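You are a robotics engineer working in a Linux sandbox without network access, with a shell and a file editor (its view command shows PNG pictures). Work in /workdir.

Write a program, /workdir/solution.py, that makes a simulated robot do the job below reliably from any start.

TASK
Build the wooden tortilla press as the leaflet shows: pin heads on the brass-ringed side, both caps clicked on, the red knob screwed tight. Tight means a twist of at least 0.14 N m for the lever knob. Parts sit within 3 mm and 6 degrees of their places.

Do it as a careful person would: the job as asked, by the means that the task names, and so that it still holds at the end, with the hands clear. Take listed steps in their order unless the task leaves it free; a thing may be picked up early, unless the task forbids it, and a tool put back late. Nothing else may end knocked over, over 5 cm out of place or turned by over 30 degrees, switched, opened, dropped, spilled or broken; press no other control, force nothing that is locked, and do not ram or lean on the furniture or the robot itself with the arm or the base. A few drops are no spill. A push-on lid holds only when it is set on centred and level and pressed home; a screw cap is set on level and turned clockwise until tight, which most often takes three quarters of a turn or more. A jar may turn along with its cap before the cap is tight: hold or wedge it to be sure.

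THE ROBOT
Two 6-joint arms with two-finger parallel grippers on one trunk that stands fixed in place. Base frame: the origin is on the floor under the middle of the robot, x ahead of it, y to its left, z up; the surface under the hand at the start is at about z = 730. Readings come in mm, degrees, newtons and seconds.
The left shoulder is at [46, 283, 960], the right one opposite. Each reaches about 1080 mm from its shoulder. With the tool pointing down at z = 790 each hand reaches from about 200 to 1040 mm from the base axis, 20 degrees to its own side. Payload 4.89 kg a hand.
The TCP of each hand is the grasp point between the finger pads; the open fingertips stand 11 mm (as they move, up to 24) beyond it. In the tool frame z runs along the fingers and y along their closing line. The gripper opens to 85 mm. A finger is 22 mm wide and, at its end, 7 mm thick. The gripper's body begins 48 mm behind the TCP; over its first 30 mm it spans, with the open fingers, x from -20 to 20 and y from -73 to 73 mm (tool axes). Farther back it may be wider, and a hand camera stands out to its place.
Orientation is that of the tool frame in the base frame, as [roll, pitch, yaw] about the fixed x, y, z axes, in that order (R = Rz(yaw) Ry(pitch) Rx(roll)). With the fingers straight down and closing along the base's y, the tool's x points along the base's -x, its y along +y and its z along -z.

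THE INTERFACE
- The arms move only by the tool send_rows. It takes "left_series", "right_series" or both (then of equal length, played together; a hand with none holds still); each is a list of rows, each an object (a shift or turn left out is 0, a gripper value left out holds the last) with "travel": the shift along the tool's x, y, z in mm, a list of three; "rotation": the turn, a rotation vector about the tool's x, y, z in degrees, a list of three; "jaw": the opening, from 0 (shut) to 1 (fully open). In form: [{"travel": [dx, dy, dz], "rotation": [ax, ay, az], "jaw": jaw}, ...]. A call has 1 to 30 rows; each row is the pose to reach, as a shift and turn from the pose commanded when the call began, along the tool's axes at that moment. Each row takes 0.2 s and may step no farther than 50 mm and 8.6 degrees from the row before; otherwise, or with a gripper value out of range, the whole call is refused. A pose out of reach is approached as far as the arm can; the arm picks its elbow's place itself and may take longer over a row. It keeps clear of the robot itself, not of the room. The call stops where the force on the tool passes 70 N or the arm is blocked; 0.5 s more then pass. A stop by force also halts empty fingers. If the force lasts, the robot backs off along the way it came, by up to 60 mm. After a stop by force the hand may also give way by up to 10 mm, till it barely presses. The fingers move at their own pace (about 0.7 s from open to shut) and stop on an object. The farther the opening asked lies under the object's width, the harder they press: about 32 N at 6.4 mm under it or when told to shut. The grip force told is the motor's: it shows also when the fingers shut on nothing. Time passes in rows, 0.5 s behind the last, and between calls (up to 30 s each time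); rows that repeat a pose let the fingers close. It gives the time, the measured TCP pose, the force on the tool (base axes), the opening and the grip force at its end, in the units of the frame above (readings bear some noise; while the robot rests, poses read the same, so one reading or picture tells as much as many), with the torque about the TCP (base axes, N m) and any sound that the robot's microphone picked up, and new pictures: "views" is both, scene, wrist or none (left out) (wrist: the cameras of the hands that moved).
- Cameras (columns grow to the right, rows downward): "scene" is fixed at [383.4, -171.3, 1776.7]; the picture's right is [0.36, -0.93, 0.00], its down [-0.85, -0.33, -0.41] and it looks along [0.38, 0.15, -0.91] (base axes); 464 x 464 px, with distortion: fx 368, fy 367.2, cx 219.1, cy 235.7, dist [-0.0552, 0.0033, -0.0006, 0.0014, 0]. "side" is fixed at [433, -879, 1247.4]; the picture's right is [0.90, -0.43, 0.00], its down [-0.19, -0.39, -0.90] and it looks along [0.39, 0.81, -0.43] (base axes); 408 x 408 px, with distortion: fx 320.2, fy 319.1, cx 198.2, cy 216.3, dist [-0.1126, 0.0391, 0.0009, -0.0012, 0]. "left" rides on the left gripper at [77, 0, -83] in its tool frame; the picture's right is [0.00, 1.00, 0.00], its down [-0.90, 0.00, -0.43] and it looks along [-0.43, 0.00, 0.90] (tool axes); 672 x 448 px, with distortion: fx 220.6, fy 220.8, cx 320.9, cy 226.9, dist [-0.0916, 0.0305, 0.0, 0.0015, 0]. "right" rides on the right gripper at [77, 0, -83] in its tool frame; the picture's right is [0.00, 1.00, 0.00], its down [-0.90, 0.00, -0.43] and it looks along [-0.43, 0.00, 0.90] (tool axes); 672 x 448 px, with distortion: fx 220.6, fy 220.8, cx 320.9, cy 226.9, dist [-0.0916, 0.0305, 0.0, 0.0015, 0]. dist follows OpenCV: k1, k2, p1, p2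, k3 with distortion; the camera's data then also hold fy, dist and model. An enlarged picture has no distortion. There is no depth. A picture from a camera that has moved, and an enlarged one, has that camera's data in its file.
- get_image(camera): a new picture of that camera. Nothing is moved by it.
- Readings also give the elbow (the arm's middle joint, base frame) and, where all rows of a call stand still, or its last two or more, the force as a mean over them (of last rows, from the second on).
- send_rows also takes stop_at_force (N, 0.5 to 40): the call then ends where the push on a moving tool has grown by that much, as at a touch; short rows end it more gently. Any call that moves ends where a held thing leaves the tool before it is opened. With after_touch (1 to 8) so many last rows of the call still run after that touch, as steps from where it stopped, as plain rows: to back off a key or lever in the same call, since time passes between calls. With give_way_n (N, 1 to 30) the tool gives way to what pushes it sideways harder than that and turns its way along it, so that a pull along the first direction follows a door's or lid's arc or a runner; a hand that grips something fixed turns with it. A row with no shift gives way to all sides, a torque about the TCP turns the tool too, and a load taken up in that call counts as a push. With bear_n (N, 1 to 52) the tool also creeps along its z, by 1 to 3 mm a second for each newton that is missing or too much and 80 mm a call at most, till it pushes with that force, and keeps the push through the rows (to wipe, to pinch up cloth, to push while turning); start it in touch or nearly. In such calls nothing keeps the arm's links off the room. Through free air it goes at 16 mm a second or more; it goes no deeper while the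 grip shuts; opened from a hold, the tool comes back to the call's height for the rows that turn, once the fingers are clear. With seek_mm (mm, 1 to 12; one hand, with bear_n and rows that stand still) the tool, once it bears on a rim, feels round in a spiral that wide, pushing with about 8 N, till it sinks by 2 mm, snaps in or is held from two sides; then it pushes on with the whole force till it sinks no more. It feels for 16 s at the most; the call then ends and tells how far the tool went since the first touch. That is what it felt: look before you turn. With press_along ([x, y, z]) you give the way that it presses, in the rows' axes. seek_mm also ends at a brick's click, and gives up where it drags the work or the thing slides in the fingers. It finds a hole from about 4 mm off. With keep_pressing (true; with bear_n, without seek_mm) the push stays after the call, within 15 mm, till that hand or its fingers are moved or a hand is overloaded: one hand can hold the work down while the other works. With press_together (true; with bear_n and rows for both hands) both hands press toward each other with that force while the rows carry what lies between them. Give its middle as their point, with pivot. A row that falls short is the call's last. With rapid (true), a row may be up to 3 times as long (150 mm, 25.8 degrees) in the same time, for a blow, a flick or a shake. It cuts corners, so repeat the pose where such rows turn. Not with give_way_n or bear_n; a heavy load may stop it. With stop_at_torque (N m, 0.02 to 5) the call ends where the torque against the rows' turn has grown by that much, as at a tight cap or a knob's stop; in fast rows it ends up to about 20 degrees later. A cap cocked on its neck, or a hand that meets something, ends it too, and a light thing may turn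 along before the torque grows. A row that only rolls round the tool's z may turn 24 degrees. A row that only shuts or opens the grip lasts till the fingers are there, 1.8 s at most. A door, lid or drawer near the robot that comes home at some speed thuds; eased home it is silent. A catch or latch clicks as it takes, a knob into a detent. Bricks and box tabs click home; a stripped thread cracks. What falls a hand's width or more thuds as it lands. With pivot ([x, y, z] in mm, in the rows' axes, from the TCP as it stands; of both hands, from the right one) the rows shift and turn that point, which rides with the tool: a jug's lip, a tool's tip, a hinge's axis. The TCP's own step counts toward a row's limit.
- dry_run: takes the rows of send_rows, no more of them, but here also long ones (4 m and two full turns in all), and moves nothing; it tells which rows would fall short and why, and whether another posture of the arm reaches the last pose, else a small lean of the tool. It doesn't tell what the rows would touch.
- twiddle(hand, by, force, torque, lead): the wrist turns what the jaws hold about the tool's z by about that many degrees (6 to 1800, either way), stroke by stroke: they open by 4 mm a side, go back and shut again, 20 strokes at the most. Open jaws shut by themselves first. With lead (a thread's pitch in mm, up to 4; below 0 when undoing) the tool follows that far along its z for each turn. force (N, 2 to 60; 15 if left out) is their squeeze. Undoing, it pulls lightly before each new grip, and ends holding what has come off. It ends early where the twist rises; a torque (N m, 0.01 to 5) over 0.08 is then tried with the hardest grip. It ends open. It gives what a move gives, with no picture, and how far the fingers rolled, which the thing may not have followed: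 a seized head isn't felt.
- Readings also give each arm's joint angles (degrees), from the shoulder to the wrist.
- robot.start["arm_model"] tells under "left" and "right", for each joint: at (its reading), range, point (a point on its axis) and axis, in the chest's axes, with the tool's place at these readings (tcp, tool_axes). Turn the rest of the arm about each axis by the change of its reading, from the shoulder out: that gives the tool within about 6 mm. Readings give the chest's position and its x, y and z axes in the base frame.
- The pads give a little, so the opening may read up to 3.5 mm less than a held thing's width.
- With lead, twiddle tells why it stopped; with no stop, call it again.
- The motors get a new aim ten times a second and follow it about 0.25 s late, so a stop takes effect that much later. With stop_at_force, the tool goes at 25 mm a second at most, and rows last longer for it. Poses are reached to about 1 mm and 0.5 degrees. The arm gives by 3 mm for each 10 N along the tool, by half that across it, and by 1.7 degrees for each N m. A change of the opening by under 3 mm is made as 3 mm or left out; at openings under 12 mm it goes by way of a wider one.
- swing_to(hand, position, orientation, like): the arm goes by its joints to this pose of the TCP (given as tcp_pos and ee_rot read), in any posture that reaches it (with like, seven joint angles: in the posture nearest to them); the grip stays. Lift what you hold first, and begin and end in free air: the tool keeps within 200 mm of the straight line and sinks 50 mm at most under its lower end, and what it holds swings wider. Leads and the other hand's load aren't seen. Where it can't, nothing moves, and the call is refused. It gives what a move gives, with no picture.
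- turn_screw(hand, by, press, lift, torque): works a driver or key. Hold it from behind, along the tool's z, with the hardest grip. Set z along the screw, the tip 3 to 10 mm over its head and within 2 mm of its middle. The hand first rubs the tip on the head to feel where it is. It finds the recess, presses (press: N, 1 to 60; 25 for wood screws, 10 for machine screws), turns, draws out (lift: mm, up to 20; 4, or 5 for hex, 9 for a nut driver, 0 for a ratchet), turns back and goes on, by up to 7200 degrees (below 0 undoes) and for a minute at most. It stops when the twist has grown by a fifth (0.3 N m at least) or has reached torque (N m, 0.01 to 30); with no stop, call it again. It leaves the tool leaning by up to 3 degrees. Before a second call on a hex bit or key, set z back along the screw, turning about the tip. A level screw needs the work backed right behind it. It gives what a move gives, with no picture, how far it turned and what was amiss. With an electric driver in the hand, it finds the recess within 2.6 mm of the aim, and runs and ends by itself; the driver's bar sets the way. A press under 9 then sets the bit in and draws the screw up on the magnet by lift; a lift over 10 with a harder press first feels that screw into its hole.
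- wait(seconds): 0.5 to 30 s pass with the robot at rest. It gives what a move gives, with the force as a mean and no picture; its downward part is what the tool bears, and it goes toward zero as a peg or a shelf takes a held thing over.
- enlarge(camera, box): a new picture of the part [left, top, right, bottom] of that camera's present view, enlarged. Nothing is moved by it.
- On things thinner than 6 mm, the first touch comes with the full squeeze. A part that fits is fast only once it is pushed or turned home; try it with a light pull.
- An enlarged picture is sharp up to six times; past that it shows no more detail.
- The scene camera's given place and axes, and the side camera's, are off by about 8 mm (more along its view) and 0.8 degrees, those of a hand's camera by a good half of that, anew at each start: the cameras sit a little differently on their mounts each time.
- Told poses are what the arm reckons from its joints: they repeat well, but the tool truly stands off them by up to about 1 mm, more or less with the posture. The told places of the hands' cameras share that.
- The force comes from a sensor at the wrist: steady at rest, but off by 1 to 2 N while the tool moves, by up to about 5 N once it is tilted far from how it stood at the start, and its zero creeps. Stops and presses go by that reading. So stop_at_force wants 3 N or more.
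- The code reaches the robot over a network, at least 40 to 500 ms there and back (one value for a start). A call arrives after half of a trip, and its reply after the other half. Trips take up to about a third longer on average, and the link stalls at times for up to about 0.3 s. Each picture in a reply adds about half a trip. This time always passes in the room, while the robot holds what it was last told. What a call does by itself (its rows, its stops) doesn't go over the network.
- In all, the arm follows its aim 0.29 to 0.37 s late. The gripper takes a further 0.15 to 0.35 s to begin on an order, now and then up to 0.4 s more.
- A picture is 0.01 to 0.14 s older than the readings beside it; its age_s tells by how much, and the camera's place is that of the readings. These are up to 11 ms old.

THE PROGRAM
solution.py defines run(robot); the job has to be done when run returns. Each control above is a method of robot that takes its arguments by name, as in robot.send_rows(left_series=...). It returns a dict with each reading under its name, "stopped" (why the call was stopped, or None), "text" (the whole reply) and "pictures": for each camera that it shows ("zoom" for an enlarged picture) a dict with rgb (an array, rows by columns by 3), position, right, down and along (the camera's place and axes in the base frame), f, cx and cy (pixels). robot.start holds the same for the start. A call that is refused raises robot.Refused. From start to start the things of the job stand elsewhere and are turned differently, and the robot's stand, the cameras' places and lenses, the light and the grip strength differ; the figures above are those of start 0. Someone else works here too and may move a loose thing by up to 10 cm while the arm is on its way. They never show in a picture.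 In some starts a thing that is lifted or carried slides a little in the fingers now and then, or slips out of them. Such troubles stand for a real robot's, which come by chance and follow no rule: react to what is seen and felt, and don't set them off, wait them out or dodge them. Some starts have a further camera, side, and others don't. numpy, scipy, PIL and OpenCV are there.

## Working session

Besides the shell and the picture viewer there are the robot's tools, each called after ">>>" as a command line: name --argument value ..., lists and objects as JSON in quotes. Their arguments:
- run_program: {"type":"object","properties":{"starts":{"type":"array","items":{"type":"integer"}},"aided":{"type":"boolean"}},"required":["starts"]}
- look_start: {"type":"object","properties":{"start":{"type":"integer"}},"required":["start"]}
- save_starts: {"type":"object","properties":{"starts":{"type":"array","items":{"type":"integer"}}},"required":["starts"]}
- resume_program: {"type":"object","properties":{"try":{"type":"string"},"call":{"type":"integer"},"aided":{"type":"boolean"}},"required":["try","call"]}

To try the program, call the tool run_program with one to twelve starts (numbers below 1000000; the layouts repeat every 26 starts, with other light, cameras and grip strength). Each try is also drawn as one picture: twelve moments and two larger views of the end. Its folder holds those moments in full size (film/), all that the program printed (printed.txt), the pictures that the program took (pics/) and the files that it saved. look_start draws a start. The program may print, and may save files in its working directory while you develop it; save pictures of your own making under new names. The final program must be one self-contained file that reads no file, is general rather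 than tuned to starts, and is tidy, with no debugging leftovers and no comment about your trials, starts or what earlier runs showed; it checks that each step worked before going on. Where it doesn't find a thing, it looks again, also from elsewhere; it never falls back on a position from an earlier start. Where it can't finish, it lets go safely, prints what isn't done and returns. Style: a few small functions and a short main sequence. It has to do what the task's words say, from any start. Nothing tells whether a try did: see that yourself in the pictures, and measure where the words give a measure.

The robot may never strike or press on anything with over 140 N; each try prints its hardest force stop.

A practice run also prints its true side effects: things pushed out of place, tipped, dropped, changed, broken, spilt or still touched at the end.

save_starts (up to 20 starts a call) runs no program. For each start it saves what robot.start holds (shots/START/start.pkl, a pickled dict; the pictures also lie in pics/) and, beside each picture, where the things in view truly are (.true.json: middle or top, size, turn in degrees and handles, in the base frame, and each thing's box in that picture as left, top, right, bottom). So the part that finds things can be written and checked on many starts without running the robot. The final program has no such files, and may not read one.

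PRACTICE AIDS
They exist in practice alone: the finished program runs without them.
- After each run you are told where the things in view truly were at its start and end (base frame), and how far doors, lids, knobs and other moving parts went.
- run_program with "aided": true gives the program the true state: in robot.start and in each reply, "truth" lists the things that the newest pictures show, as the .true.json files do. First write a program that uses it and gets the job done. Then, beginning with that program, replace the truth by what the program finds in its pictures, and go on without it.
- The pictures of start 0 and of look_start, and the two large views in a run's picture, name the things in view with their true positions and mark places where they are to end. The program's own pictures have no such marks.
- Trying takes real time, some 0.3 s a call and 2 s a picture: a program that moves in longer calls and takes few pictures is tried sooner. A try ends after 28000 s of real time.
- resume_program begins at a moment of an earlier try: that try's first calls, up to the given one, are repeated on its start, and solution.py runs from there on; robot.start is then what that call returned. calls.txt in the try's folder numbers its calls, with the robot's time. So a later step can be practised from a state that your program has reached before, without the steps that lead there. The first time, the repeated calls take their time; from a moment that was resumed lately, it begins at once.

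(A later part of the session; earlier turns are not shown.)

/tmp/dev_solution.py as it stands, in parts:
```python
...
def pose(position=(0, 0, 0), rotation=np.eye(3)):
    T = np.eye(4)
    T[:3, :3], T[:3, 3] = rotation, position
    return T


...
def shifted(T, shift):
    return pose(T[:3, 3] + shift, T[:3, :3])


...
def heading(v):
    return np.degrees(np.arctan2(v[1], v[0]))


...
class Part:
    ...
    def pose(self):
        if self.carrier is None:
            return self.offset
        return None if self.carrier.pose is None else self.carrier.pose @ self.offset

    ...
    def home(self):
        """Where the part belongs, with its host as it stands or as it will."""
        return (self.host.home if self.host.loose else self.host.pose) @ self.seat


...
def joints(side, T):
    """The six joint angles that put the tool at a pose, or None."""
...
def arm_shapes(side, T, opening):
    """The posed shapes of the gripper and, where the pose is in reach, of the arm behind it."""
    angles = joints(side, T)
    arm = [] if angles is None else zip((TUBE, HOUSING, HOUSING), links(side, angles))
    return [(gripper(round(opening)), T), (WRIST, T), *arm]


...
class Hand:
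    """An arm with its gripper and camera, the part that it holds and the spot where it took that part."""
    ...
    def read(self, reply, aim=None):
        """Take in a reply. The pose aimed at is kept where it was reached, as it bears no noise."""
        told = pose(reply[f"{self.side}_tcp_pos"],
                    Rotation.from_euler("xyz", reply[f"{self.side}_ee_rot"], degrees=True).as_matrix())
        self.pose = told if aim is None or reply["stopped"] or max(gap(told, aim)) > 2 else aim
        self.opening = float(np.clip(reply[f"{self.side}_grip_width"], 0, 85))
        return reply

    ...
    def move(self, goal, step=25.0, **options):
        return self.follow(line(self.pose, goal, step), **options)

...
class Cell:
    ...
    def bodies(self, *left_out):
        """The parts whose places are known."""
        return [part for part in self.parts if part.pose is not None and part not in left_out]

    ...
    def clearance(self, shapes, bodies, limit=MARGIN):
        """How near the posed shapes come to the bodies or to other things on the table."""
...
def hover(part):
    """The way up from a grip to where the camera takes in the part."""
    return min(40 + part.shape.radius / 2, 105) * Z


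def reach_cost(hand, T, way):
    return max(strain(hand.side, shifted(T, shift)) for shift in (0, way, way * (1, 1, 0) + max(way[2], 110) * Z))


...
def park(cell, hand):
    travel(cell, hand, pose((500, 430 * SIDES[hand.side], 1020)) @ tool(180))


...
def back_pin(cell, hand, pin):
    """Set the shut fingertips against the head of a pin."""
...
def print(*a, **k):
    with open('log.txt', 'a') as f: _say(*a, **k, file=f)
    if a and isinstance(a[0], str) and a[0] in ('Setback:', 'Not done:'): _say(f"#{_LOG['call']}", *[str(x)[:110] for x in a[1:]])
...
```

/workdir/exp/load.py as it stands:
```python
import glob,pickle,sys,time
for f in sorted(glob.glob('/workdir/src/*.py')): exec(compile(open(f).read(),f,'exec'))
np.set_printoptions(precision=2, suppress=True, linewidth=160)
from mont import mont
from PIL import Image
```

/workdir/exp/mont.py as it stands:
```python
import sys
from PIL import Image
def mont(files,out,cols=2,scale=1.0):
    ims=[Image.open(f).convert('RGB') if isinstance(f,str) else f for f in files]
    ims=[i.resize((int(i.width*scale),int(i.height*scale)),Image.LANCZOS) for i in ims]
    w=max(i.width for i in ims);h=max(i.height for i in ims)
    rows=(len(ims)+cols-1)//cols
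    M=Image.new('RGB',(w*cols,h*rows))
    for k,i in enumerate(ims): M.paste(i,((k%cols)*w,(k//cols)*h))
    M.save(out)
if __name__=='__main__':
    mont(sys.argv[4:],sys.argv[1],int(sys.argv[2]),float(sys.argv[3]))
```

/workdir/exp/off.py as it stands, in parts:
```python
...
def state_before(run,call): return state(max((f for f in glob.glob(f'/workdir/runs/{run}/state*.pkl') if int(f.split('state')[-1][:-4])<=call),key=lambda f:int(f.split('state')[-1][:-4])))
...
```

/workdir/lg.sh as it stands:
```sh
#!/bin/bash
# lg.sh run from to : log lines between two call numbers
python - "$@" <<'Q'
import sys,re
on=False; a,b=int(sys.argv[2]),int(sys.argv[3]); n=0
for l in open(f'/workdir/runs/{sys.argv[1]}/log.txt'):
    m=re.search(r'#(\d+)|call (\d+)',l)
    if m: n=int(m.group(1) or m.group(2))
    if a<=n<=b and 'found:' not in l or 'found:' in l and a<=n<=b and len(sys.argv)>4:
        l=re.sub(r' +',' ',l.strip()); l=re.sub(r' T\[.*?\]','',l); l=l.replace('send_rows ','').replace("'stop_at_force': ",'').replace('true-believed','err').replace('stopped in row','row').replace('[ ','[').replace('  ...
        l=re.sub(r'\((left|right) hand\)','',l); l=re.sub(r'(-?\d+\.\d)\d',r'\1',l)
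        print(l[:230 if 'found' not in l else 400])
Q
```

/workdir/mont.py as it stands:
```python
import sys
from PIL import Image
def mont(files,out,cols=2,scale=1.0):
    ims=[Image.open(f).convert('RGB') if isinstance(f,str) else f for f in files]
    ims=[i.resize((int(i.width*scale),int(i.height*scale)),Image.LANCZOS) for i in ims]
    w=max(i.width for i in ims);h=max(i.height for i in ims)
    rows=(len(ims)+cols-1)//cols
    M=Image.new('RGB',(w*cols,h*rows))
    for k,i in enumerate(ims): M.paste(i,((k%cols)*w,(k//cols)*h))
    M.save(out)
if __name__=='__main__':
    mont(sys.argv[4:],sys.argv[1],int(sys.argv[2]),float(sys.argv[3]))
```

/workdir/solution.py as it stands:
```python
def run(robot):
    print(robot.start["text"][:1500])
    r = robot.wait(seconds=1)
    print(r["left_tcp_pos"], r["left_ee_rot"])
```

```bash
cd /workdir && cp /tmp/dev_solution.py solution.py && cat > /tmp/a.py <<'E'
exec(open('/workdir/exp/off.py').read())
cell=state_before('020_start1',104)
print(cell.base.pose, heading(cell.base.pose[:3,0]))
L,R=cell.hands
pin=cell.parts[2]
class H(Exception): pass
def follow(s,path,opening=None,**k):
    s.pose=path[-1]; s.path=path
    if opening is not None: s.opening=opening
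    return False
Hand.follow=follow
cell.parts[3].pose=cell.parts[3].home
back_pin(cell,L,pin)
L.move(shifted(L.pose,20*pin.home[:3,2]))
park(cell,L)
for i,T in enumerate(L.path): print(i,T[:3,3],Rotation.from_matrix(T[:3,:3]).as_euler('xyz',degrees=True),joints('left',T))
E
python /tmp/a.py; ./lg.sh 020_start1 15 104 | cut -c1-170
```

```text
[[ -0.46   0.89   0.   763.35]
 [ -0.89  -0.46  -0.   -71.63]
 [ -0.    -0.     1.   729.02]
 [  0.     0.     0.     1.  ]] -117.65361665732196
0 [893.37 -42.24 832.97] [162.87  28.87  53.88] [ -12.89   73.2    25.29   83.95  -32.7  -107.02]
1 [893.37 -42.24 860.75] [162.87  28.87  53.88] [ -12.89   72.09   23.46   83.95  -32.7  -107.02]
2 [893.37 -42.24 888.53] [162.87  28.87  53.88] [ -12.89   71.42   20.76   83.95  -32.7  -107.02]
3 [893.37 -42.24 916.3 ] [162.87  28.87  53.88] [ -12.89   71.39   16.76   83.95  -32.7  -107.02]
4 [895.25 -27.4  924.16] [164.46  28.8   57.25] [ -12.13   69.51   19.1    84.1   -31.92 -104.93]
5 [896.44 -12.49 931.89] [166.01  28.65  60.61] [ -11.37   67.64   21.44   84.24  -31.14 -102.83]
6 [896.93   2.48 939.49] [167.53  28.43  63.96] [ -10.61   65.77   23.78   84.39  -30.36 -100.74]
7 [896.74  17.49 946.94] [169.01  28.14  67.31] [ -9.85  63.89  26.13  84.53 -29.59 -98.64]
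8 [895.85  32.52 954.22] [170.44  27.78  70.63] [ -9.09  62.02  28.47  84.67 -28.81 -96.55]
9 [894.28  47.53 961.34] [171.82  27.36  73.93] [ -8.33  60.15  30.81  84.82 -28.03 -94.45]
10 [892.04  62.51 968.27] [173.14  26.88  77.22] [ -7.57  58.27  33.15  84.96 -27.25 -92.36]
11 [889.13  77.43 975.  ] [174.41  26.34  80.47] [ -6.81  56.4   35.49  85.11 -26.47 -90.26]
12 [885.55  92.28 981.52] [175.61  25.75  83.7 ] [ -6.05  54.52  37.83  85.25 -25.69 -88.17]
13 [881.33 107.03 987.82] [176.75  25.11  86.9 ] [ -5.29  52.65  40.17  85.39 -24.91 -86.07]
14 [876.47 121.66 993.89] [177.82  24.43  90.07] [ -4.53  50.78  42.51  85.54 -24.14 -83.97]
15 [870.98 136.15 999.71] [178.83  23.7   93.21] [ -3.77  48.9   44.85  85.68 -23.36 -81.88]
16 [ 864.87  150.47 1005.28] [179.77  22.94  96.33] [ -3.01  47.03  47.19  85.83 -22.58 -79.78]
17 [ 858.16  164.62 1010.58] [-179.36   22.14   99.41] [ -2.25  45.15  49.53  85.97 -21.8  -77.69]
18 [ 850.86  178.57 1015.6 ] [-178.56   21.32  102.47] [ -1.49  43.28  51.87  86.11 -21.02 -75.59]
19 [ 842.99  192.29 1020.34] [-177.83   20.46  105.5 ] [ -0.73  41.41  54.21  86.26 -20.24 -73.5 ]
20 [ 834.55  205.78 1024.78] [-177.17   19.59  108.5 ] [  0.03  39.53  56.55  86.4  -19.46 -71.4 ]
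21 [ 825.58  219.02 1028.92] [-176.57   18.69  111.48] [  0.79  37.66  58.89  86.55 -18.69 -69.31]
22 [ 816.08  231.99 1032.74] [-176.05   17.78  114.43] [  1.55  35.78  61.24  86.69 -17.91 -67.21]
23 [ 806.07  244.67 1036.24] [-175.59   16.86  117.37] [  2.31  33.91  63.58  86.83 -17.13 -65.12]
24 [ 795.57  257.05 1039.42] [-175.2    15.93  120.28] [  3.07  32.04  65.92  86.98 -16.35 -63.02]
25 [ 784.6   269.11 1042.25] [-174.87   14.99  123.18] [  3.83  30.16  68.26  87.12 -15.57 -60.93]
26 [ 773.19  280.84 1044.74] [-174.61   14.06  126.07] [  4.59  28.29  70.6   87.27 -14.79 -58.83]
27 [ 761.34  292.24 1046.88] [-174.41   13.13  128.94] [  5.35  26.42  72.94  87.41 -14.01 -56.74]
28 [ 749.09  303.28 1048.66] [-174.27   12.2   131.79] [  6.11  24.54  75.28  87.55 -13.24 -54.64]
29 [ 736.45  313.95 1050.07] [-174.2    11.28  134.64] [  6.87  22.67  77.62  87.7  -12.46 -52.55]
30 [ 723.44  324.25 1051.12] [-174.18   10.37  137.48] [  7.63  20.79  79.96  87.84 -11.68 -50.45]
31 [ 710.09  334.17 1051.79] [-174.22    9.47  140.32] [  8.39  18.92  82.3   87.98 -10.9  -48.36]
32 [ 696.41  343.7  1052.08] [-174.32    8.6   143.15] [  9.15  17.05  84.64  88.13 -10.12 -46.26]
33 [ 682.44  352.83 1051.99] [-174.48    7.74  145.97] [  9.91  15.17  86.98  88.27  -9.34 -44.17]
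34 [ 668.2   361.55 1051.5 ] [-174.68    6.91  148.8 ] [ 10.67  13.3   89.32  88.42  -8.56 -42.07]
35 [ 653.7   369.87 1050.63] [-174.94    6.1   151.62] [ 11.43  11.42  91.66  88.56  -7.79 -39.98]
36 [ 638.97  377.77 1049.37] [-175.25    5.32  154.45] [ 12.19   9.55  94.    88.7   -7.01 -37.88]
37 [ 624.04  385.25 1047.7 ] [-175.61    4.57  157.27] [ 12.95   7.68  96.34  88.85  -6.23 -35.79]
38 [ 608.92  392.32 1045.64] [-176.02    3.86  160.1 ] [ 13.71   5.8   98.69  88.99  -5.45 -33.69]
39 [ 593.65  398.96 1043.18] [-176.47    3.18  162.93] [ 14.47   3.93 101.03  89.14  -4.67 -31.6 ]
40 [ 578.24  405.18 1040.32] [-176.96    2.54  165.77] [ 15.23   2.05 103.37  89.28  -3.89 -29.5 ]
41 [ 562.72  410.98 1037.06] [-177.5     1.94  168.61] [ 15.99   0.18 105.71  89.42  -3.11 -27.41]
42 [ 547.12  416.35 1033.39] [-178.07    1.39  171.45] [ 16.75  -1.69 108.05  89.57  -2.34 -25.31]
43 [ 531.44  421.32 1029.33] [-178.68    0.88  174.3 ] [ 17.51  -3.57 110.39  89.71  -1.56 -23.22]
44 [ 515.73  425.86 1024.86] [-179.33    0.41  177.15] [ 18.27  -5.44 112.73  89.86  -0.78 -21.12]
45 [ 500.  430. 1020.] [180.   0. 180.] [ 19.03  -7.31 115.07  90.     0.   -19.03]
>> #28 slide_base
>> #28 take [right cost 0.0 grip 0.0 to [762.4 -71.6 729.4]] base
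fit o001 f404 base sup 0.8 [0.6 0.6 0.1 -0. 0.0 -0.1]
fit o001 f404 base sup 0.6 [-0.6 -0.7 0.3 0. -0. -0.1]
measured base err [0.9 -0.6 -0.6] t0
#34 {8} r p[799.1 -94.1 844.2] F[-0.3 0.2 0.3] w79.2
#36 {20} r p[670.6 -22.5 843.9] F[2.7 -1. 0.2] w63.2
>> #38 inspect
fit o002 f356 base sup 0.9 [-0.3 -0.1 0.1 -0.0 -0.0 0.5]
fit o002 f356 base sup 0.6 [0.2 0.1 0.3 0.0 -0.0 0.5]
measured base err [0.5 0.3 -0.7] t0
== checkpoint lay_on lid call 41
>> #41 take [left cost 2.0 grip 0.0 to [762.5 -71.3 758.1]] lid
fit o003 f376 lid sup 0.9 [-2.4 0.8 0.2 -0.0 0. -0.0]
measured lid err [0.1 0. -0.4] t0
#48 {8} l p[916.2 206.1 779.6] F[0.3 -0.1 -0.4] w46.4
>> #50 aim left
fit o004 f294 lid sup 0.9 [0.0 0.2 -0.3 -0.1 0.2 0.0]
fit o004 f294 lid sup 0.9 [0.0 0.1 -0.3 -0.2 0.2 0.0]
held lid err [0.4 -0.3 -0.] t0 -> [0.2 -0.1 0.3] t0
fit o004 f294 base sup 0.9 [0.0 0.3 0.3 -0. 0. 0.0]
#55 {14} l p[768.3 -73. 853.9] F[0.6 0.5 -5.] w30.1
#56 {14} l p[767.6 -73. 807.6] F[1.5 -0.4 -2.6] w30.1 row 28 : touch
>> #58 inspect
fit o005 f365 base sup 0.8 [-0.3 -0.2 -0.6 -0. 0. 0.1]
measured base err [1.2 -0.9 0.2] t0
== checkpoint push_pin lid pin call 61
>> #61 take [left cost 5.9 grip 0.0 to [870.7 -91.1 792.2]] lid pin
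fit o006 f772 lid pin sup 0.8 [0.2 -1.2 -0.5 0.7 0. -0.0]
fit o006 f772 lid pin sup 0.5 [0.2 -0.3 1.3 -1.9 0. 0.1]
measured lid pin err [0. 0.1 0.3] t94
#67 {8} l p[708.1 174.9 758.] F[0.9 -0.2 0.1] w34.4
>> #69 aim left
fit o007 f868 lid pin sup 0.9 [-0.5 -0.3 -0.5 -0.1 0.0 -0.0]
fit o007 f868 lid pin sup 0.9 [0.4 -0.2 -3.8 -0.2 3.8 -0.0]
held lid pin err [-0.4 -0.6 0.5] t90 -> [-0.2 -0.1 -0.2] t90
fit o007 f868 base sup 0.8 [1.5 2.5 -0.1 -0. 0.0 -0.2]
fit o008 f868 lid pin sup 0.9 [-0.0 -0.0 -0.2 0.0 0.0 0.]
fit o008 f868 lid pin sup 0.9 [0.5 0. -1.4 0.0 0.2 0.0]
held lid pin err [-0.1 0.5 -0.7] t90 -> [0.1 0.7 -0.7] t90
fit o008 f868 base sup 0.8 [-0.1 -0.2 -0.1 0. 0.0 -0.3]
#77 {5} l p[891.8 -37.9 807.8] F[0.4 1.6 -0.4] w17.3
#78 {5} l p[875. -69. 808.1] F[1. 2.5 0.6] w17.3 row 19 : touch
>> #80 inspect
fit o009 f365 base sup 0.9 [-1.2 -1.5 -0.9 -0.0 -0. 0.4]
measured base err [0.6 -0.3 0.5] t0
== checkpoint click_cap lid cap call 84
>> #84 take [right cost 3.4 grip 0.0 to [841.5 -148.7 791.9]] lid cap
fit o010 f1294 lid cap sup 0.9 [1.5 -0.2 -0.0 -0. -0. 0.1]
measured lid cap err [0.3 0.5 -0.5] t0
#92 {8} r p[869.7 -351.4 755.7] F[-0.6 -0.5 1.2] w34.4
>> #94 aim right
fit o011 f924 lid cap sup 0.8 [-0.2 -0.0 -0.5 -0.0 -0.0 -0.]
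fit o011 f924 lid cap sup 0.9 [-0.2 -0.0 -1.3 0.0 -0.0 -0.]
held lid cap err [-0. -0.8 -0.4] t90 -> [-0.6 -2. -0.7] t90
fit o011 f924 base sup 0.9 [-0.8 0.4 0.7 0.0 -0.0 0.2]
fit o012 f933 lid cap sup 0.9 [-0.0 0. -0. 0.0 0.0 -0.]
fit o012 f933 lid cap sup 0.9 [-0.0 -0. -0.0 0.0 0.1 -0.]
held lid cap err [-0.4 -1.5 -0.7] t90 -> [-0.4 -1.5 -0.7] t90
fit o012 f933 base sup 0.8 [-1.4 -0.1 0.3 -0. 0. 0.1]
fit o013 f931 lid cap sup 0.9 [0.0 0. -0.0 0.0 -0. -0.]
fit o013 f931 lid cap sup 0.9 [0.0 0. -0.0 0.0 0.0 -0.]
held lid cap err [-0.5 -1.5 -0.7] t90 -> [-0.5 -1.5 -0.7] t90
fit o013 f931 base sup 0.7 [0.6 0.1 0.4 0.0 -0. -0.0]
>> #103 back_pin left lid pin
```

```bash
cd /workdir && ./lg.sh 020_start1 250 322 | cut -c1-200; cat > /tmp/a.py <<'E'
exec(open('/workdir/exp/off.py').read())
for run in ('020_start1','020_start8'):
    cell=state_before(run,1000)
    knob=cell.parts[-1]
    print(run,knob.pose[:3,3],knob.carrier, cell.base.pose[:3,3])
    for hand in cell.hands:
        g=KNOB.grips[0]
        r=[]
        for s in KNOB.spins:
            T=knob.pose@s@g.pose
            c=reach_cost(hand,T,hover(knob))
            if c<np.inf:
                shapes=[x for k in (0,.3,.6,1) for x in arm_shapes(hand.side,shifted(T,k*hover(knob)),50)]
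                r.append((round(c,1),round(cell.clearance(shapes,cell.bodies(knob)),1)))
        print(hand.side,r)
E
python /tmp/a.py
```

```text
== checkpoint start_knob knob call 252
>> #252 take [right cost 0.4 grip 0.0 to [848.3 -153.8 846.0]] knob
fit o036 f904 knob sup 1.0 [-1.6 -0.6 -0.2 -0. -0. 0.4]
measured knob err [0.4 0.3 -0.] t0
#257 {8} r p[705.1 -391. 764.8] F[-0.3 -0.1 0.4] w50.4
>> #259 aim right
fit o037 f408 knob sup 0.8 [-0.6 -0.1 0.4 0. 0.1 -0.0]
fit o037 f408 knob sup 0.9 [-2. -0.0 -0.0 0.0 3.3 -0.0]
held knob err [0.1 0.9 1.3] t0 -> [-0.8 1.5 1.4] t0
fit o037 f408 base sup 0.9 [-0.0 0.1 0.9 -0. -0.0 0.0]
fit o037 f408 lever sup 0.9 [0.1 0.3 0.1 0. -0. 0.1]
fit o038 f412 knob sup 0.9 [0.0 -0. 0.0 0.0 0.0 -0.0]
fit o038 f412 knob sup 0.9 [-0.5 0.0 -0.2 0.0 1.5 -0.0]
held knob err [-1. 1. 1.3] t4 -> [-1.1 1.1 1.5] t4
fit o038 f412 base sup 0.9 [0.2 0.2 0.9 -0. -0.0 -0.0]
fit o038 f412 lever sup 0.9 [0.0 -0.0 0.0 0. -0. 0.1]
fit o039 f412 knob sup 0.9 [-0.0 0.0 -0.0 0.0 0.0 -0.0]
fit o039 f412 knob sup 0.9 [-0.3 0.0 -0.2 0.0 0.7 -0.0]
held knob err [-0.9 1.4 1.6] t5 -> [-1. 1.5 1.8] t5
fit o039 f412 base sup 0.9 [-0.2 -0.1 0.8 -0. -0.0 -0.0]
fit o039 f412 lever sup 0.9 [0.0 -0.0 0.0 -0. -0. 0.0]
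#271 {5} r p[857.7 -157. 891.2] F[-0.1 0.3 1.6] w33.6 row 13 : touch
#274 {5} r p[857.8 -157.7 891.1] F[0.4 -0.5 1.4] w33.6 row 5 : touch
#277 {5} r p[855.1 -156.8 891.] F[0.3 -0.1 1.3] w33.6 row 5 : touch
#280 {5} r p[857.2 -155.7 891.] F[0.1 0.2 2.3] w33.6 row 5 : touch
#283 {5} r p[855.8 -158.5 891.1] F[0. 0.2 1.6] w33.6 row 5 : touch
#286 {5} r p[859.5 -157.5 890.9] F[0. -0.2 1.8] w33.6 row 5 : touch
#289 {5} r p[852.3 -155.8 886.9] F[-0.4 0.4 2.3] w33.6 row 6 : touch
#290 {'bear_n': 6} r p[851.6 -155.6 884.8] F[-3.4 0.7 4.5] w33.6
>> #292 inspect
fit o040 f362 base sup 0.8 [0.0 0.0 0.0 -0.0 0.0 -0.1]
measured base err [0.2 0.1 -0.6] t0
== checkpoint tighten knob call 296
Setback: the knob is out of reach
>> #296 let_go
>> #300 take_stock
== checkpoint survey call 300
>> #314 slide_base
>> #314 inspect
fit o041 f361 base sup 0.8 [0.0 -0.6 0.1 -0.0 -0.0 -0.2]
measured base err [0.5 0.1 -0.7] t0
== checkpoint tighten knob call 317
Setback: the knob is out of reach
>> #317 let_go
>> #321 take_stock
== checkpoint survey call 321
020_start1 [ 845.56 -155.3   848.37] <__main__.Part object at 0x7f756d4d7a80> [744.66 -72.13 730.2 ]
left []
right []
020_start8 [840.18 -74.91 849.91] <__main__.Part object at 0x7f7585fe2eb0> [ 714.04 -111.9   727.98]
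left []
right []
```

```bash
cd /workdir && cat > /tmp/a.py <<'E'
exec(open('/workdir/exp/off.py').read())
for run in ('020_start1','020_start8'):
  for c in (252,296,1000):
    cell=state_before(run,c)
    knob=cell.parts[-1]
    print(run,c,knob.pose,knob.home[:3,3])
    for hand in cell.hands:
        g=KNOB.grips[0]
        print(hand.side,[round(reach_cost(hand,knob.home@s@g.pose,hover(knob)),1) for s in KNOB.spins])
E
python /tmp/a.py
```

```text
020_start1 252 [[   1.     -0.     -0.    702.95]
 [   0.      1.     -0.   -390.94]
 [   0.      0.      1.    729.97]
 [   0.      0.      0.      1.  ]] [ 848.37 -153.83  846.07]
left [inf, inf, inf, inf, inf, inf, inf, inf, inf, inf, inf, inf, inf, inf, inf, inf, inf, inf, inf, inf, inf, inf, inf, inf]
right [np.float64(0.4), np.float64(0.4), np.float64(0.4), np.float64(0.4), np.float64(0.4), np.float64(0.4), np.float64(0.6), np.float64(1.3), np.float64(2.4), inf, np.float64(2.9), np.float64(1.6), np.float64(0.8), np.float64(0.4), np.float64(0.4), np.float64(0.4), np.float64(0.4), np.float64(0.4), np.float64(0.4), np.float64(0.4), np.float64(0.4), np.float64(0.4), np.float64(0.4), np.float64(0.4)]
020_start1 296 [[   0.87   -0.46    0.17  845.89]
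 [   0.47    0.88   -0.02 -155.21]
 [  -0.14    0.09    0.99  847.98]
 [   0.      0.      0.      1.  ]] [ 849.01 -153.93  845.98]
left [inf, inf, inf, inf, inf, inf, inf, inf, inf, inf, inf, inf, inf, inf, inf, inf, inf, inf, inf, inf, inf, inf, inf, inf]
right [np.float64(0.5), np.float64(0.5), np.float64(0.5), np.float64(0.5), np.float64(0.5), np.float64(0.5), np.float64(0.6), np.float64(1.3), np.float64(2.5), inf, np.float64(3.0), np.float64(1.6), np.float64(0.8), np.float64(0.5), np.float64(0.5), np.float64(0.5), np.float64(0.5), np.float64(0.5), np.float64(0.5), np.float64(0.5), np.float64(0.5), np.float64(0.5), np.float64(0.5), np.float64(0.5)]
020_start1 1000 [[   0.87   -0.46    0.16  845.56]
 [   0.47    0.88   -0.02 -155.3 ]
 [  -0.14    0.09    0.99  848.37]
 [   0.      0.      0.      1.  ]] [ 848.69 -154.02  846.38]
left [inf, inf, inf, inf, inf, inf, inf, inf, inf, inf, inf, inf, inf, inf, inf, inf, inf, inf, inf, inf, inf, inf, inf, inf]
right [np.float64(0.4), np.float64(0.4), np.float64(0.4), np.float64(0.4), np.float64(0.4), np.float64(0.4), np.float64(0.6), np.float64(1.3), np.float64(2.4), inf, np.float64(2.9), np.float64(1.6), np.float64(0.8), np.float64(0.4), np.float64(0.4), np.float64(0.4), np.float64(0.4), np.float64(0.4), np.float64(0.4), np.float64(0.4), np.float64(0.4), np.float64(0.4), np.float64(0.4), np.float64(0.4)]
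020_start8 252 [[   1.     -0.     -0.    902.88]
 [   0.      1.     -0.   -240.77]
 [   0.      0.      1.    729.98]
 [   0.      0.      0.      1.  ]] [841.07 -75.68 843.67]
left [inf, inf, inf, inf, inf, inf, inf, inf, inf, inf, inf, inf, inf, inf, inf, inf, inf, inf, inf, inf, inf, inf, inf, inf]
right [np.float64(1.6), np.float64(1.6), np.float64(1.6), np.float64(1.9), np.float64(2.7), np.float64(4.0), inf, np.float64(3.8), np.float64(2.6), np.float64(1.8), np.float64(1.6), np.float64(1.6), np.float64(1.6), np.float64(1.6), np.float64(1.6), np.float64(1.6), np.float64(1.6), np.float64(1.6), np.float64(1.6), np.float64(1.6), np.float64(1.6), np.float64(1.6), np.float64(1.6), np.float64(1.6)]
020_start8 296 [[   1.     -0.     -0.    902.88]
 [   0.      1.     -0.   -240.77]
 [   0.      0.      1.    729.98]
 [   0.      0.      0.      1.  ]] [840.65 -75.12 843.67]
left [inf, inf, inf, inf, inf, inf, inf, inf, inf, inf, inf, inf, inf, inf, inf, inf, inf, inf, inf, inf, inf, inf, inf, inf]
right [np.float64(1.6), np.float64(1.6), np.float64(1.7), np.float64(1.9), np.float64(2.7), np.float64(4.0), inf, np.float64(3.8), np.float64(2.6), np.float64(1.9), np.float64(1.6), np.float64(1.6), np.float64(1.6), np.float64(1.6), np.float64(1.6), np.float64(1.6), np.float64(1.6), np.float64(1.6), np.float64(1.6), np.float64(1.6), np.float64(1.6), np.float64(1.6), np.float64(1.6), np.float64(1.6)]
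020_start8 1000 [[  0.82  -0.57   0.06 840.18]
 [  0.57   0.82   0.01 -74.91]
 [ -0.05   0.02   1.   849.91]
 [  0.     0.     0.     1.  ]] [841.45 -73.02 844.38]
left [inf, inf, inf, inf, inf, inf, inf, inf, inf, inf, inf, inf, inf, inf, inf, inf, inf, inf, inf, inf, inf, inf, inf, inf]
right [np.float64(1.8), np.float64(1.8), np.float64(1.8), np.float64(2.1), np.float64(2.9), np.float64(4.2), inf, np.float64(3.9), np.float64(2.7), np.float64(2.0), np.float64(1.8), np.float64(1.8), np.float64(1.8), np.float64(1.8), np.float64(1.8), np.float64(1.8), np.float64(1.8), np.float64(1.8), np.float64(1.8), np.float64(1.8), np.float64(1.8), np.float64(1.8), np.float64(1.8), np.float64(1.8)]
```

```bash
cd /workdir && for r in runs/018_* runs/020_*; do echo $r; grep -h -B3 "held " $r/log.txt | awk '/aim/{f=1} /held/{if(f)print; f=0}' | sed 's/true-believed//; s/  */ /g; s/ held//' | cut -c1-80 | paste - - ; done
```

```text
runs/018_start0
 lid [-0.2 -0.6 -0.5] t0 -> [-0.6 -0.2 -0.1] t0	 lid pin [-0.3 -0.8 -0.3] t90 -> [-0.1 -0.6 -0.9] t90
 lid cap [ 2. 10. -1.4] t90 -> [-1.1 -0.6 -0.5] t90	 block [-0.4 0.5 -0.9] t0 -> [-0.4 0.5 -0.7] t0
 lever [-2.9 1.1 -1.2] t0 -> [-2.8 1.3 -1.2] t0	 lever pin [ 0. -0.1 0.1] t90 -> [-0. -0.2 -0.4] t90
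 lever cap [-0.6 0.4 -1.1] t90 -> [-0.6 -0. -0.8] t90	 knob [-1.2 0.3 0.9] t1 -> [-1.7 0.1 0.7] t1
runs/018_start1
runs/018_start2
 lid [-6.3 -0.9 -0.5] t1 -> [-1.9 -0.3 -2.1] t1	 lid pin [-1. -0.6 0.3] t90 -> [-0.9 -1. -0.3] t90
 lid cap [-0.7 -0.4 -3.6] t89 -> [-0.7 -0.5 -4. ] t89	 lid cap [-0.3 -0. -3.5] t89 -> [-0.3 -0.1 -3.5] t89
 lid cap [-0.4 -0.1 -4.4] t89 -> [-0.3 -0.2 -4. ] t89	 block [-0.4 0.2 -1.1] t0 -> [-0.4 0.3 -0.8] t0
 block [-0.4 -0.6 -0.8] t1 -> [-0.8 -0.6 -0.9] t1	 block [-0.9 -0.5 -0.5] t0 -> [-1.2 -0.4 -0.8] t0
 block [-0.3 -0.4 -0.8] t0 -> [-0.5 -0.3 -1. ] t0	
runs/018_start3
 lid [-1.7 -0.2 1.4] t0 -> [-1.2 0.1 1.4] t0	 lid pin [-0.5 0.6 0. ] t90 -> [-1.1 0.6 0.3] t90
 lid cap [0.9 0.3 0.5] t90 -> [ 0.9 0. -0.2] t90	 block [ 0.8 1.1 -0.5] t0 -> [ 0.7 1.2 -0.5] t0
 lever [1.6 0.6 0.2] t0 -> [1.6 0.8 0.1] t0	 lever pin [-0.2 0. -0.3] t89 -> [-0.3 -0.2 0.1] t89
 lever cap [-0. -0.4 -0.2] t90 -> [ 0.1 -0.7 -0.3] t90	 knob [0.6 0.2 1.6] t1 -> [0.6 0.9 1.3] t1
runs/018_start4
runs/018_start5
 lid [ 1.2 -1.5 1.2] t0 -> [ 0.9 -1.4 1.1] t0	 lid pin [ 0.7 -2.1 1.2] t90 -> [ 0.5 -1.7 1.2] t90
 lid cap [-0.4 -2.1 -1.4] t90 -> [-0.3 -2.4 -1. ] t90	 block [-0.4 -0.5 0.6] t0 -> [-0.6 -0.3 0.6] t0
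 lever [ 0.3 -1.2 -0.1] t0 -> [ 0.3 -1. -0. ] t0	 lever pin [ 1. -2.4 0.7] t90 -> [ 0.3 -1.9 0.8] t90
 lever cap [-0.1 -0.8 -0.3] t90 -> [ 0.1 -1.3 -0.2] t90	 knob [-0.5 -1.3 2. ] t0 -> [-1.1 -0.8 1.7] t0
runs/020_start1
 lid [ 0.4 -0.3 -0. ] t0 -> [ 0.2 -0.1 0.3] t0	 lid pin [-0.4 -0.6 0.5] t90 -> [-0.2 -0.1 -0.2] t90
 lid cap [-0. -0.8 -0.4] t90 -> [-0.6 -2. -0.7] t90	 block [ 0.5 -0.3 -0.2] t0 -> [ 0.3 0. -0.3] t0
 lever [ 0.3 -0.2 -0. ] t0 -> [0. 0.3 0.1] t0	 lever pin [-0.7 0.9 -0.2] t89 -> [-0.3 0.8 -0.3] t89
 lever cap [ 0.2 -0.3 -1.1] t90 -> [-0.6 -1.4 -0.7] t90	 knob [0.1 0.9 1.3] t0 -> [-0.8 1.5 1.4] t0
runs/020_start2
 lid [-1.6 -0.4 -1.3] t1 -> [-1.3 -0.2 -2. ] t1	 lid [-5.2 -0.6 -0.1] t1 -> [-5.3 -0.7 -0.9] t1
 lid [-2.8 -1.1 -1.7] t1 -> [-1.9 -0.8 -2.1] t1	 lid [-1.5 -0.6 -1.2] t1 -> [-1. -0.5 -1.9] t1
 lid [-5. -0.9 -0.6] t1 -> [-1. -0.6 -2.2] t1	 lid [-2.5 -0.9 -1.7] t1 -> [-1.9 -0.7 -2.9] t1
 lid pin [-0.2 -1. -0.8] t90 -> [-0.5 -1.4 -1. ] t90	 lid pin [-0.8 -0.8 -0.4] t90 -> [-0.7 -1. -0.8] t90
 lid pin [-0.8 -0.1 0.8] t90 -> [-0.9 -0.7 -0.3] t90	
runs/020_start4
 lid [0.2 0.2 0.4] t0 -> [-0.3 0.4 0.3] t0	 lid pin [1.2 1.5 0.8] t90 -> [1.1 1.1 0.9] t90
 lid cap [-0.3 0.9 -1. ] t90 -> [-0.4 1.7 -0.4] t90	 block [ 4.2 -0.5 0.3] t0 -> [ 2.6 -0.1 0. ] t0
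 lever [ 4. -0.4 1. ] t0 -> [ 4. -0.7 3. ] t0	 lever pin [0.8 1.6 0.7] t90 -> [1. 1. 1.] t90
 lever cap [-0.3 1.1 -0.4] t90 -> [ 0.1 2.2 -0.8] t90	 knob [0.5 1.9 0.8] t0 -> [0.4 1.5 1. ] t0
runs/020_start6
 lid [-0.1 -0.1 -4.6] t1 -> [-0.8 -0. 0.1] t1	 lid pin [-0.9 0.1 -1. ] t90 -> [ 0.3 -0.3 -0.4] t90
 lid cap [-0.6 0.4 -0.7] t90 -> [-1.1 2.2 -0.1] t90	 block [ 0.1 -0. -3.4] t0 -> [ 0. 0.1 -1.2] t0
 lever [ 0.7 -0.8 -0.7] t0 -> [ 0.7 -1.2 1.5] t0	 lever pin [ 1.1 -0.1 -2.6] t93 -> [ 0.7 -3.8 0.4] t93
runs/020_start7
 lid [ 0.4 -0.3 0. ] t0 -> [-0.5 -0.4 0.4] t0	 lid pin [-0.1 -0.4 0.4] t90 -> [-0.2 0. 0.1] t90
 lid cap [-0.9 0.1 0.2] t90 -> [-0.6 -1. -0.3] t90	 block [-0.8 0.1 0. ] t0 -> [-0.7 0.2 -0.2] t0
 lever [-0.5 0.2 -0.5] t1 -> [-0.8 0.2 0.1] t1	 lever pin [-0.5 -0.7 0.9] t90 -> [-0.9 -0.4 0.3] t90
 lever cap [-0.3 0.2 -0.3] t90 -> [-0.1 -0.6 -0.3] t90	 knob [-0.5 0.8 1.4] t0 -> [-0.2 0.5 1.1] t0
runs/020_start8
 lid [-52. -16. -0.1] t0 -> [-52.9 -16.2 0.4] t0	 lid [ 1.8 -0.1 0.6] t1 -> [ 1.1 -0.1 0.8] t1
 lid pin [ 1.2 -1.1 0. ] t90 -> [ 1.1 -0.9 0.6] t90	 lid cap [ 0.4 -1.3 -0.3] t89 -> [ 1. -3.5 -0.4] t89
 block [ 1.6 -0.3 -0.6] t0 -> [ 0.7 -0.5 -1.1] t0	 lever [ 1.7 -0.4 -0.5] t0 -> [-0.2 -0.8 0.3] t0
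 lever pin [ 0.7 -0.4 0.7] t90 -> [ 0.2 -0.1 0.7] t90	 lever cap [ 0.2 -0.7 0.4] t90 -> [ 0.6 -1.9 0.3] t90
 knob [ 1.2 -1. 0.4] t0 -> [-0.7 -0.5 1.9] t0	
```

```bash
cd /workdir && ./lg.sh 020_start2 30 140 | cut -c1-150 | grep -v "^#.*{14}" | head -70
```

```text
#33 {8} r p[733.2 -50.8 803.3] F[-0.5 0.4 0.8] w79.1
#35 {20} r p[711.2 -96.5 803.6] F[0.6 -0.1 -4.5] w63.7
>> #37 inspect
fit o002 f341 base sup 0.9 [-0.4 0.4 0.9 0.0 0. -0.1]
fit o002 f341 base sup 0.8 [0.3 -0.0 1.0 0.0 -0. -0.1]
measured base err [-0.4 0.1 -1.4] t0
== checkpoint lay_on lid call 40
>> #40 take [left cost 2.0 grip 1.5 to [815.5 -87.0 758.9]] lid
fit o003 f339 lid sup 0.9 [-0.6 2.4 1.6 -0.0 -0.0 -0.1]
measured lid err [-3.4 -0.1 -2.2] t0
#47 {8} l p[935.4 168.7 780.9] F[0.7 -0.5 0.6] w46.0
>> #50 aim left
fit o004 f294 lid sup 0.9 [0.2 0.1 0.8 -0.2 -0.4 0.2]
fit o004 f294 lid sup 0.9 [0.3 -0.0 1.0 -0.6 -0.3 0.1]
held lid err [-1.6 -0.4 -1.3] t1 -> [-1.3 -0.2 -2.] t1
fit o004 f294 base sup 0.9 [-1.7 -0. 0.7 0. 0. 0.0]
fit o005 f294 lid sup 0.9 [-0.0 0.0 0.0 -0.0 0.0 0.]
fit o005 f294 lid sup 0.9 [-0.0 0.0 0.0 -0.0 0. 0.]
held lid err [-1.5 -1.1 -2.] t1 -> [-1.5 -1.1 -2.1] t1
fit o005 f294 base sup 0.9 [-0.0 -0. 0.0 -0. 0. -0.0]
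Setback: the lid does not go in
>> #85 let_go
>> #86 set_down left
#89 {12} l p[935.8 169.3 782.4] F[-1.3 -1.3 0.5] w29.9
>> #94 take_stock
== checkpoint survey call 94
>> #108 slide_base
>> #108 inspect
fit o006 f344 base sup 0.9 [2.6 2.6 0.4 0.0 -0. 0.0]
fit o006 f344 base sup 0.8 [-2.6 -2.7 0.2 -0. -0.0 -0.0]
measured base err [-0.5 0.1 -1.] t0
== checkpoint lay_on lid call 111
>> #111 take [left cost 2.0 grip 1.5 to [812.4 -89.0 758.4]] lid
fit o007 f338 lid sup 0.8 [-0.9 -1.6 0.5 0.0 0.0 -0.3]
measured lid err [-3.4 3.9 -1.1] t0
#118 {8} l p[936.7 165.2 780.3] F[0.1 -0.3 -0.2] w46.0
>> #121 aim left
fit o008 f294 lid sup 0.7 [0.5 -0.4 1.0 -0.5 -0.7 0.1]
fit o008 f294 lid sup 0.7 [0.2 -2.2 1.7 -0.9 -0.5 0.0]
held lid err [-5.2 -0.6 -0.1] t1 -> [-5.3 -0.7 -0.9] t1
fit o008 f294 base sup 0.9 [-0. -0. 0. -0. -0. -0.0]
fit o009 f293 lid sup 0.7 [-0.3 0.1 0.6 -0.1 0.1 0.1]
fit o009 f293 lid sup 0.9 [-0.3 3.6 0.6 -0.2 0.1 0.1]
held lid err [-4.9 -1.4 -2.1] t0 -> [-1.2 -0.7 -2.7] t0
fit o009 f293 base sup 0.9 [-0.2 0. 0.0 -0. 0. -0.0]
fit o010 f294 lid sup 0.9 [-0. 0.0 -0. 0.0 0.0 -0.]
fit o010 f294 lid sup 0.9 [-0.0 0.0 -0. -0.0 -0. -0.0]
held lid err [-1.4 -0.7 -1.9] t1 -> [-1.4 -0.7 -1.9] t1
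fit o010 f294 base sup 0.9 [-0.0 -0. 0.0 -0. 0. -0.0]
```

```bash
cd /workdir && python mont.py v/a.png 2 1.3 runs/020_start2/o003.png runs/020_start2/o007.png runs/020_start2/o005.png runs/020_start2/o008.png && ./lg.sh 020_start2 50 86 | grep "{14}" | cut -c1-120
```

```text
#58 {14} l p[803.6 -90.5 853.1] F[-0.2 0.1 -5.3] w29.9
#59 {14} l p[805.2 -90.2 822.6] F[3.3 -0.5 -3.] w29.9 row 21 : touch
#62 {14} l p[802.2 -89.2 823.1] F[-0.8 -0.1 -2.9] w29.9 row 7 : touch
#65 {14} l p[804.2 -90.5 822.8] F[-1.4 -0.3 -2.1] w29.9 row 8 : touch
#68 {14} l p[803.2 -89.8 822.8] F[-1.6 -0.3 -2.5] w29.9 row 7 : touch
#71 {14} l p[805.4 -89.8 822.6] F[-0.5 -0.1 -3.3] w29.9 row 7 : touch
#74 {14} l p[803.6 -87.1 809.7] F[0.1 -0.4 -2.9] w29.9 row 13 : touch
#77 {14} l p[804.6 -91.8 809.9] F[-0.8 0.7 -2.4] w29.9 row 8 : touch
#80 {14} l p[802.4 -90.4 809.8] F[-1.4 -0.4 -3.1] w29.9 row 8 : touch
#83 {14} l p[806.4 -89.7 809.9] F[-2.3 -0.1 -2.7] w29.9 row 7 : touch
```

View /workdir/v/a.png

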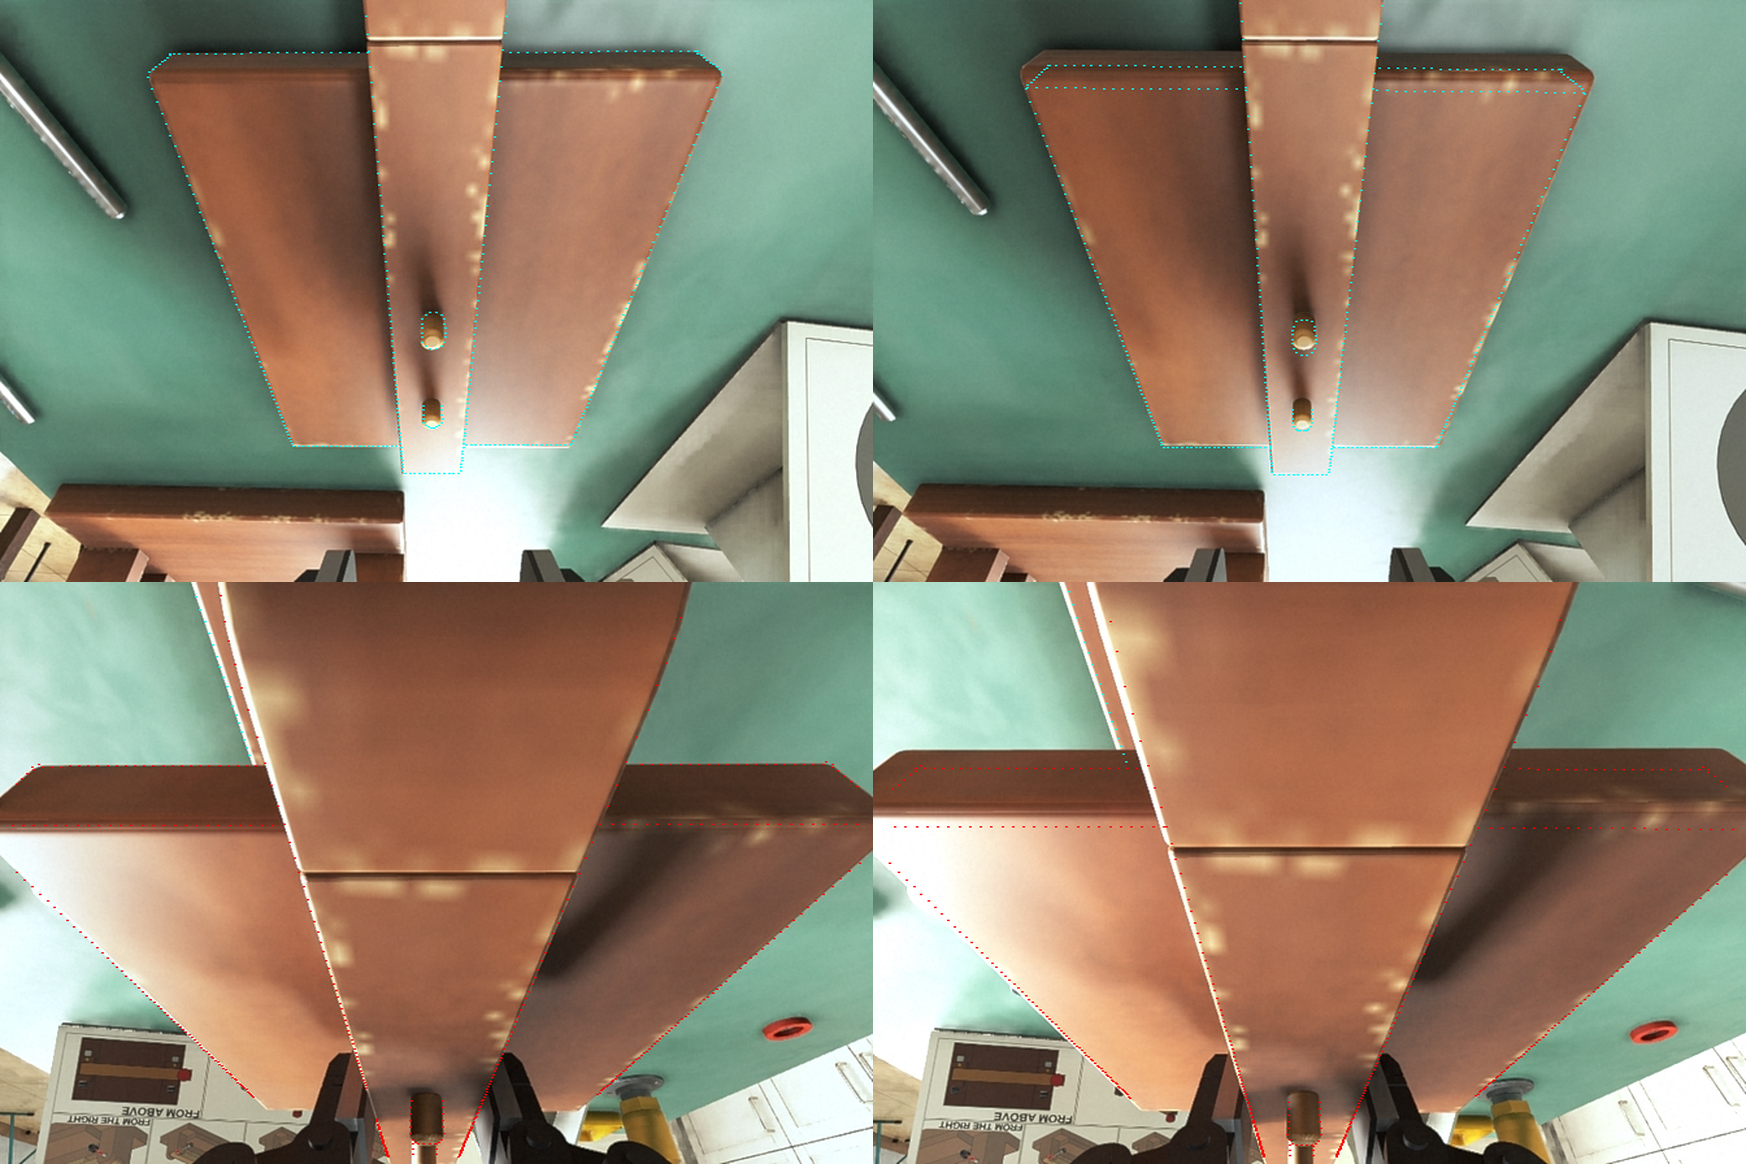

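```bash
cd /workdir && grep -n "slipped\|left the tool\|thud\|Setback" runs/01[6-9]*/log.txt runs/02*/log.txt | cut -c1-260 | grep -v "out of reach\|no clear way"; ./lg.sh 020_start6 75 112 x| cut -c1-200; python - <<'E'
import pickle,json
print(open('/workdir/shots/0/pics/000_scene.true.json').read()[:600])
E
```

```text
runs/020_start1/log.txt:72:Setback: the left hand was held up on its way
runs/020_start2/log.txt:38:Setback: the lid does not go in
runs/020_start2/log.txt:78:Setback: the lid does not go in
runs/020_start2/log.txt:120:Setback: the lid does not go in
runs/020_start2/log.txt:152:Setback: the lid does not go in
runs/020_start2/log.txt:188:Setback: the lid does not go in
runs/020_start2/log.txt:251:Setback: the lid pin does not go in
runs/020_start2/log.txt:282:Setback: the lid pin does not go in
runs/020_start2/log.txt:317:Setback: the lid pin does not go in
runs/020_start6/log.txt:73: #114 send_rows {} l p[ 722.3 -347.7  867.8] F[ 0.1  0.8 -3. ] T[-0.37 -0.14 -0.03] w0.0 heard: thud / stopped in row 10 (left hand): the held thing left the tool; the commanded pose is now the measured one
runs/020_start6/log.txt:74:Setback: the lid cap slipped out of the fingers
runs/020_start6/log.txt:194:Setback: the lever cap is not where it was
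runs/020_start6/log.txt:214:Setback: the lever cap is not where it was
runs/020_start7/log.txt:154:Setback: the left hand was held up on its way
runs/020_start8/log.txt:24:Setback: the base is not where it was
runs/020_start8/log.txt:98:Setback: the left hand was held up on its way
== checkpoint push_pin lid pin call 79
>> #79 take [right cost 2.8 grip 0.0 to [718.3 -214.1 792.7]] lid pin
fit o009 f763 lid pin sup 0.7 [0.1 -4. -0.9 2.2 0. -0.1]
fit o009 f763 lid pin sup 0.4 [-0.1 1.3 -1.2 -0.4 -0. 0.0]
measured lid pin err [1.2 -0.8 0.3] t94
#84 {8} r p[696.2 44.1 758.2] F[-0.2 -0.4 0.3] w34.0
>> #87 aim right
fit o010 f871 lid pin sup 0.8 [0.4 -0.4 -0.5 -1.2 -0.2 -0.0]
fit o010 f871 lid pin sup 0.9 [1.7 -0.3 -3.9 -1.3 0.1 0.0]
held lid pin err [-0.9 0.1 -1.] t90 -> [0.3 -0.3 -0.4] t90
fit o010 f871 base sup 0.8 [2.8 -1.1 -0.6 -0.0 0.0 -0.5]
fit o011 f873 lid pin sup 0.8 [0.1 0.0 -0.4 -0.0 0.0 0.0]
fit o011 f873 lid pin sup 0.9 [1.2 0.2 -3.6 -0.1 0.4 0.1]
held lid pin err [0.5 -0.7 0.] t89 -> [0.8 -4.3 1.] t89
fit o011 f873 base sup 0.7 [0.1 -0.2 -0.5 0. -0. -0.3]
fit o012 f881 lid pin sup 0.9 [0.0 0.0 -0.0 -0.0 -0.0 0.0]
fit o012 f881 lid pin sup 0.9 [0.1 0.0 -0.2 -0.0 -0.0 0.0]
held lid pin err [0.7 -3.8 0.7] t90 -> [0.7 -3.8 0.7] t90
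fit o012 f881 base sup 0.7 [-0.0 0.1 -0.8 0. -0. 0.1]
#98 {5} r p[725.1 -271.9 811.] F[-0.9 -2.1 0.7] w17.6
#99 {5} r p[721.1 -235.4 811.] F[-0.6 -4.8 0.7] w17.6
>> #101 inspect
fit o013 f342 base sup 0.8 [-2.6 1.1 0.0 0.0 0. 0.6]
measured base err [1. 0.5 -0.6] t0
== checkpoint click_cap lid cap call 104
>> #104 take [left cost 6.1 grip 0.0 to [710.9 -149.7 793.0]] lid cap
fit o014 f1284 lid cap sup 0.9 [0.1 1.3 -0.3 0. -0.0 -0.1]
measured lid cap err [0.1 -0.1 -0.2] t0
#112 {8} l p[708.5 -379. 755.5] F[0.3 0.6 -3.] w33.6
{"time_s": 0.0, "things": [{"name": "press base", "centre": [831.0, -42.0, 790.0], "size": [160.0, 250.0, 121.0], "yaw": -94.0, "tilt": 0, "foot_top_z": [730.0, 851.0], "box": [191, 194, 271, 285]}, {"name": "press lid", "centre": [900.0, 192.0, 759.0], "size": [160.0, 198.0, 59.0], "yaw": 139.0, "tilt": 0, "foot_top_z": [730.0, 789.0], "box": [139, 165, 203, 223]}, {"name": "pressure block", "centre": [863.0, -262.0, 737.0], "size": [30.0, 72.0, 14.0], "yaw": 148.0, "tilt": 0, "foot_top_z": [730.0, 744.0], "box": [291, 243, 314, 267]}, {"name": "press lever", "centre": [873.0, -376.0, 749.0],
```

```bash
cd /workdir && python mont.py v/a.png 2 1.2 runs/020_start6/o010.png runs/020_start6/o011.png runs/020_start1/o011.png runs/020_start1/o037.png
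```

```text
(no output)
```

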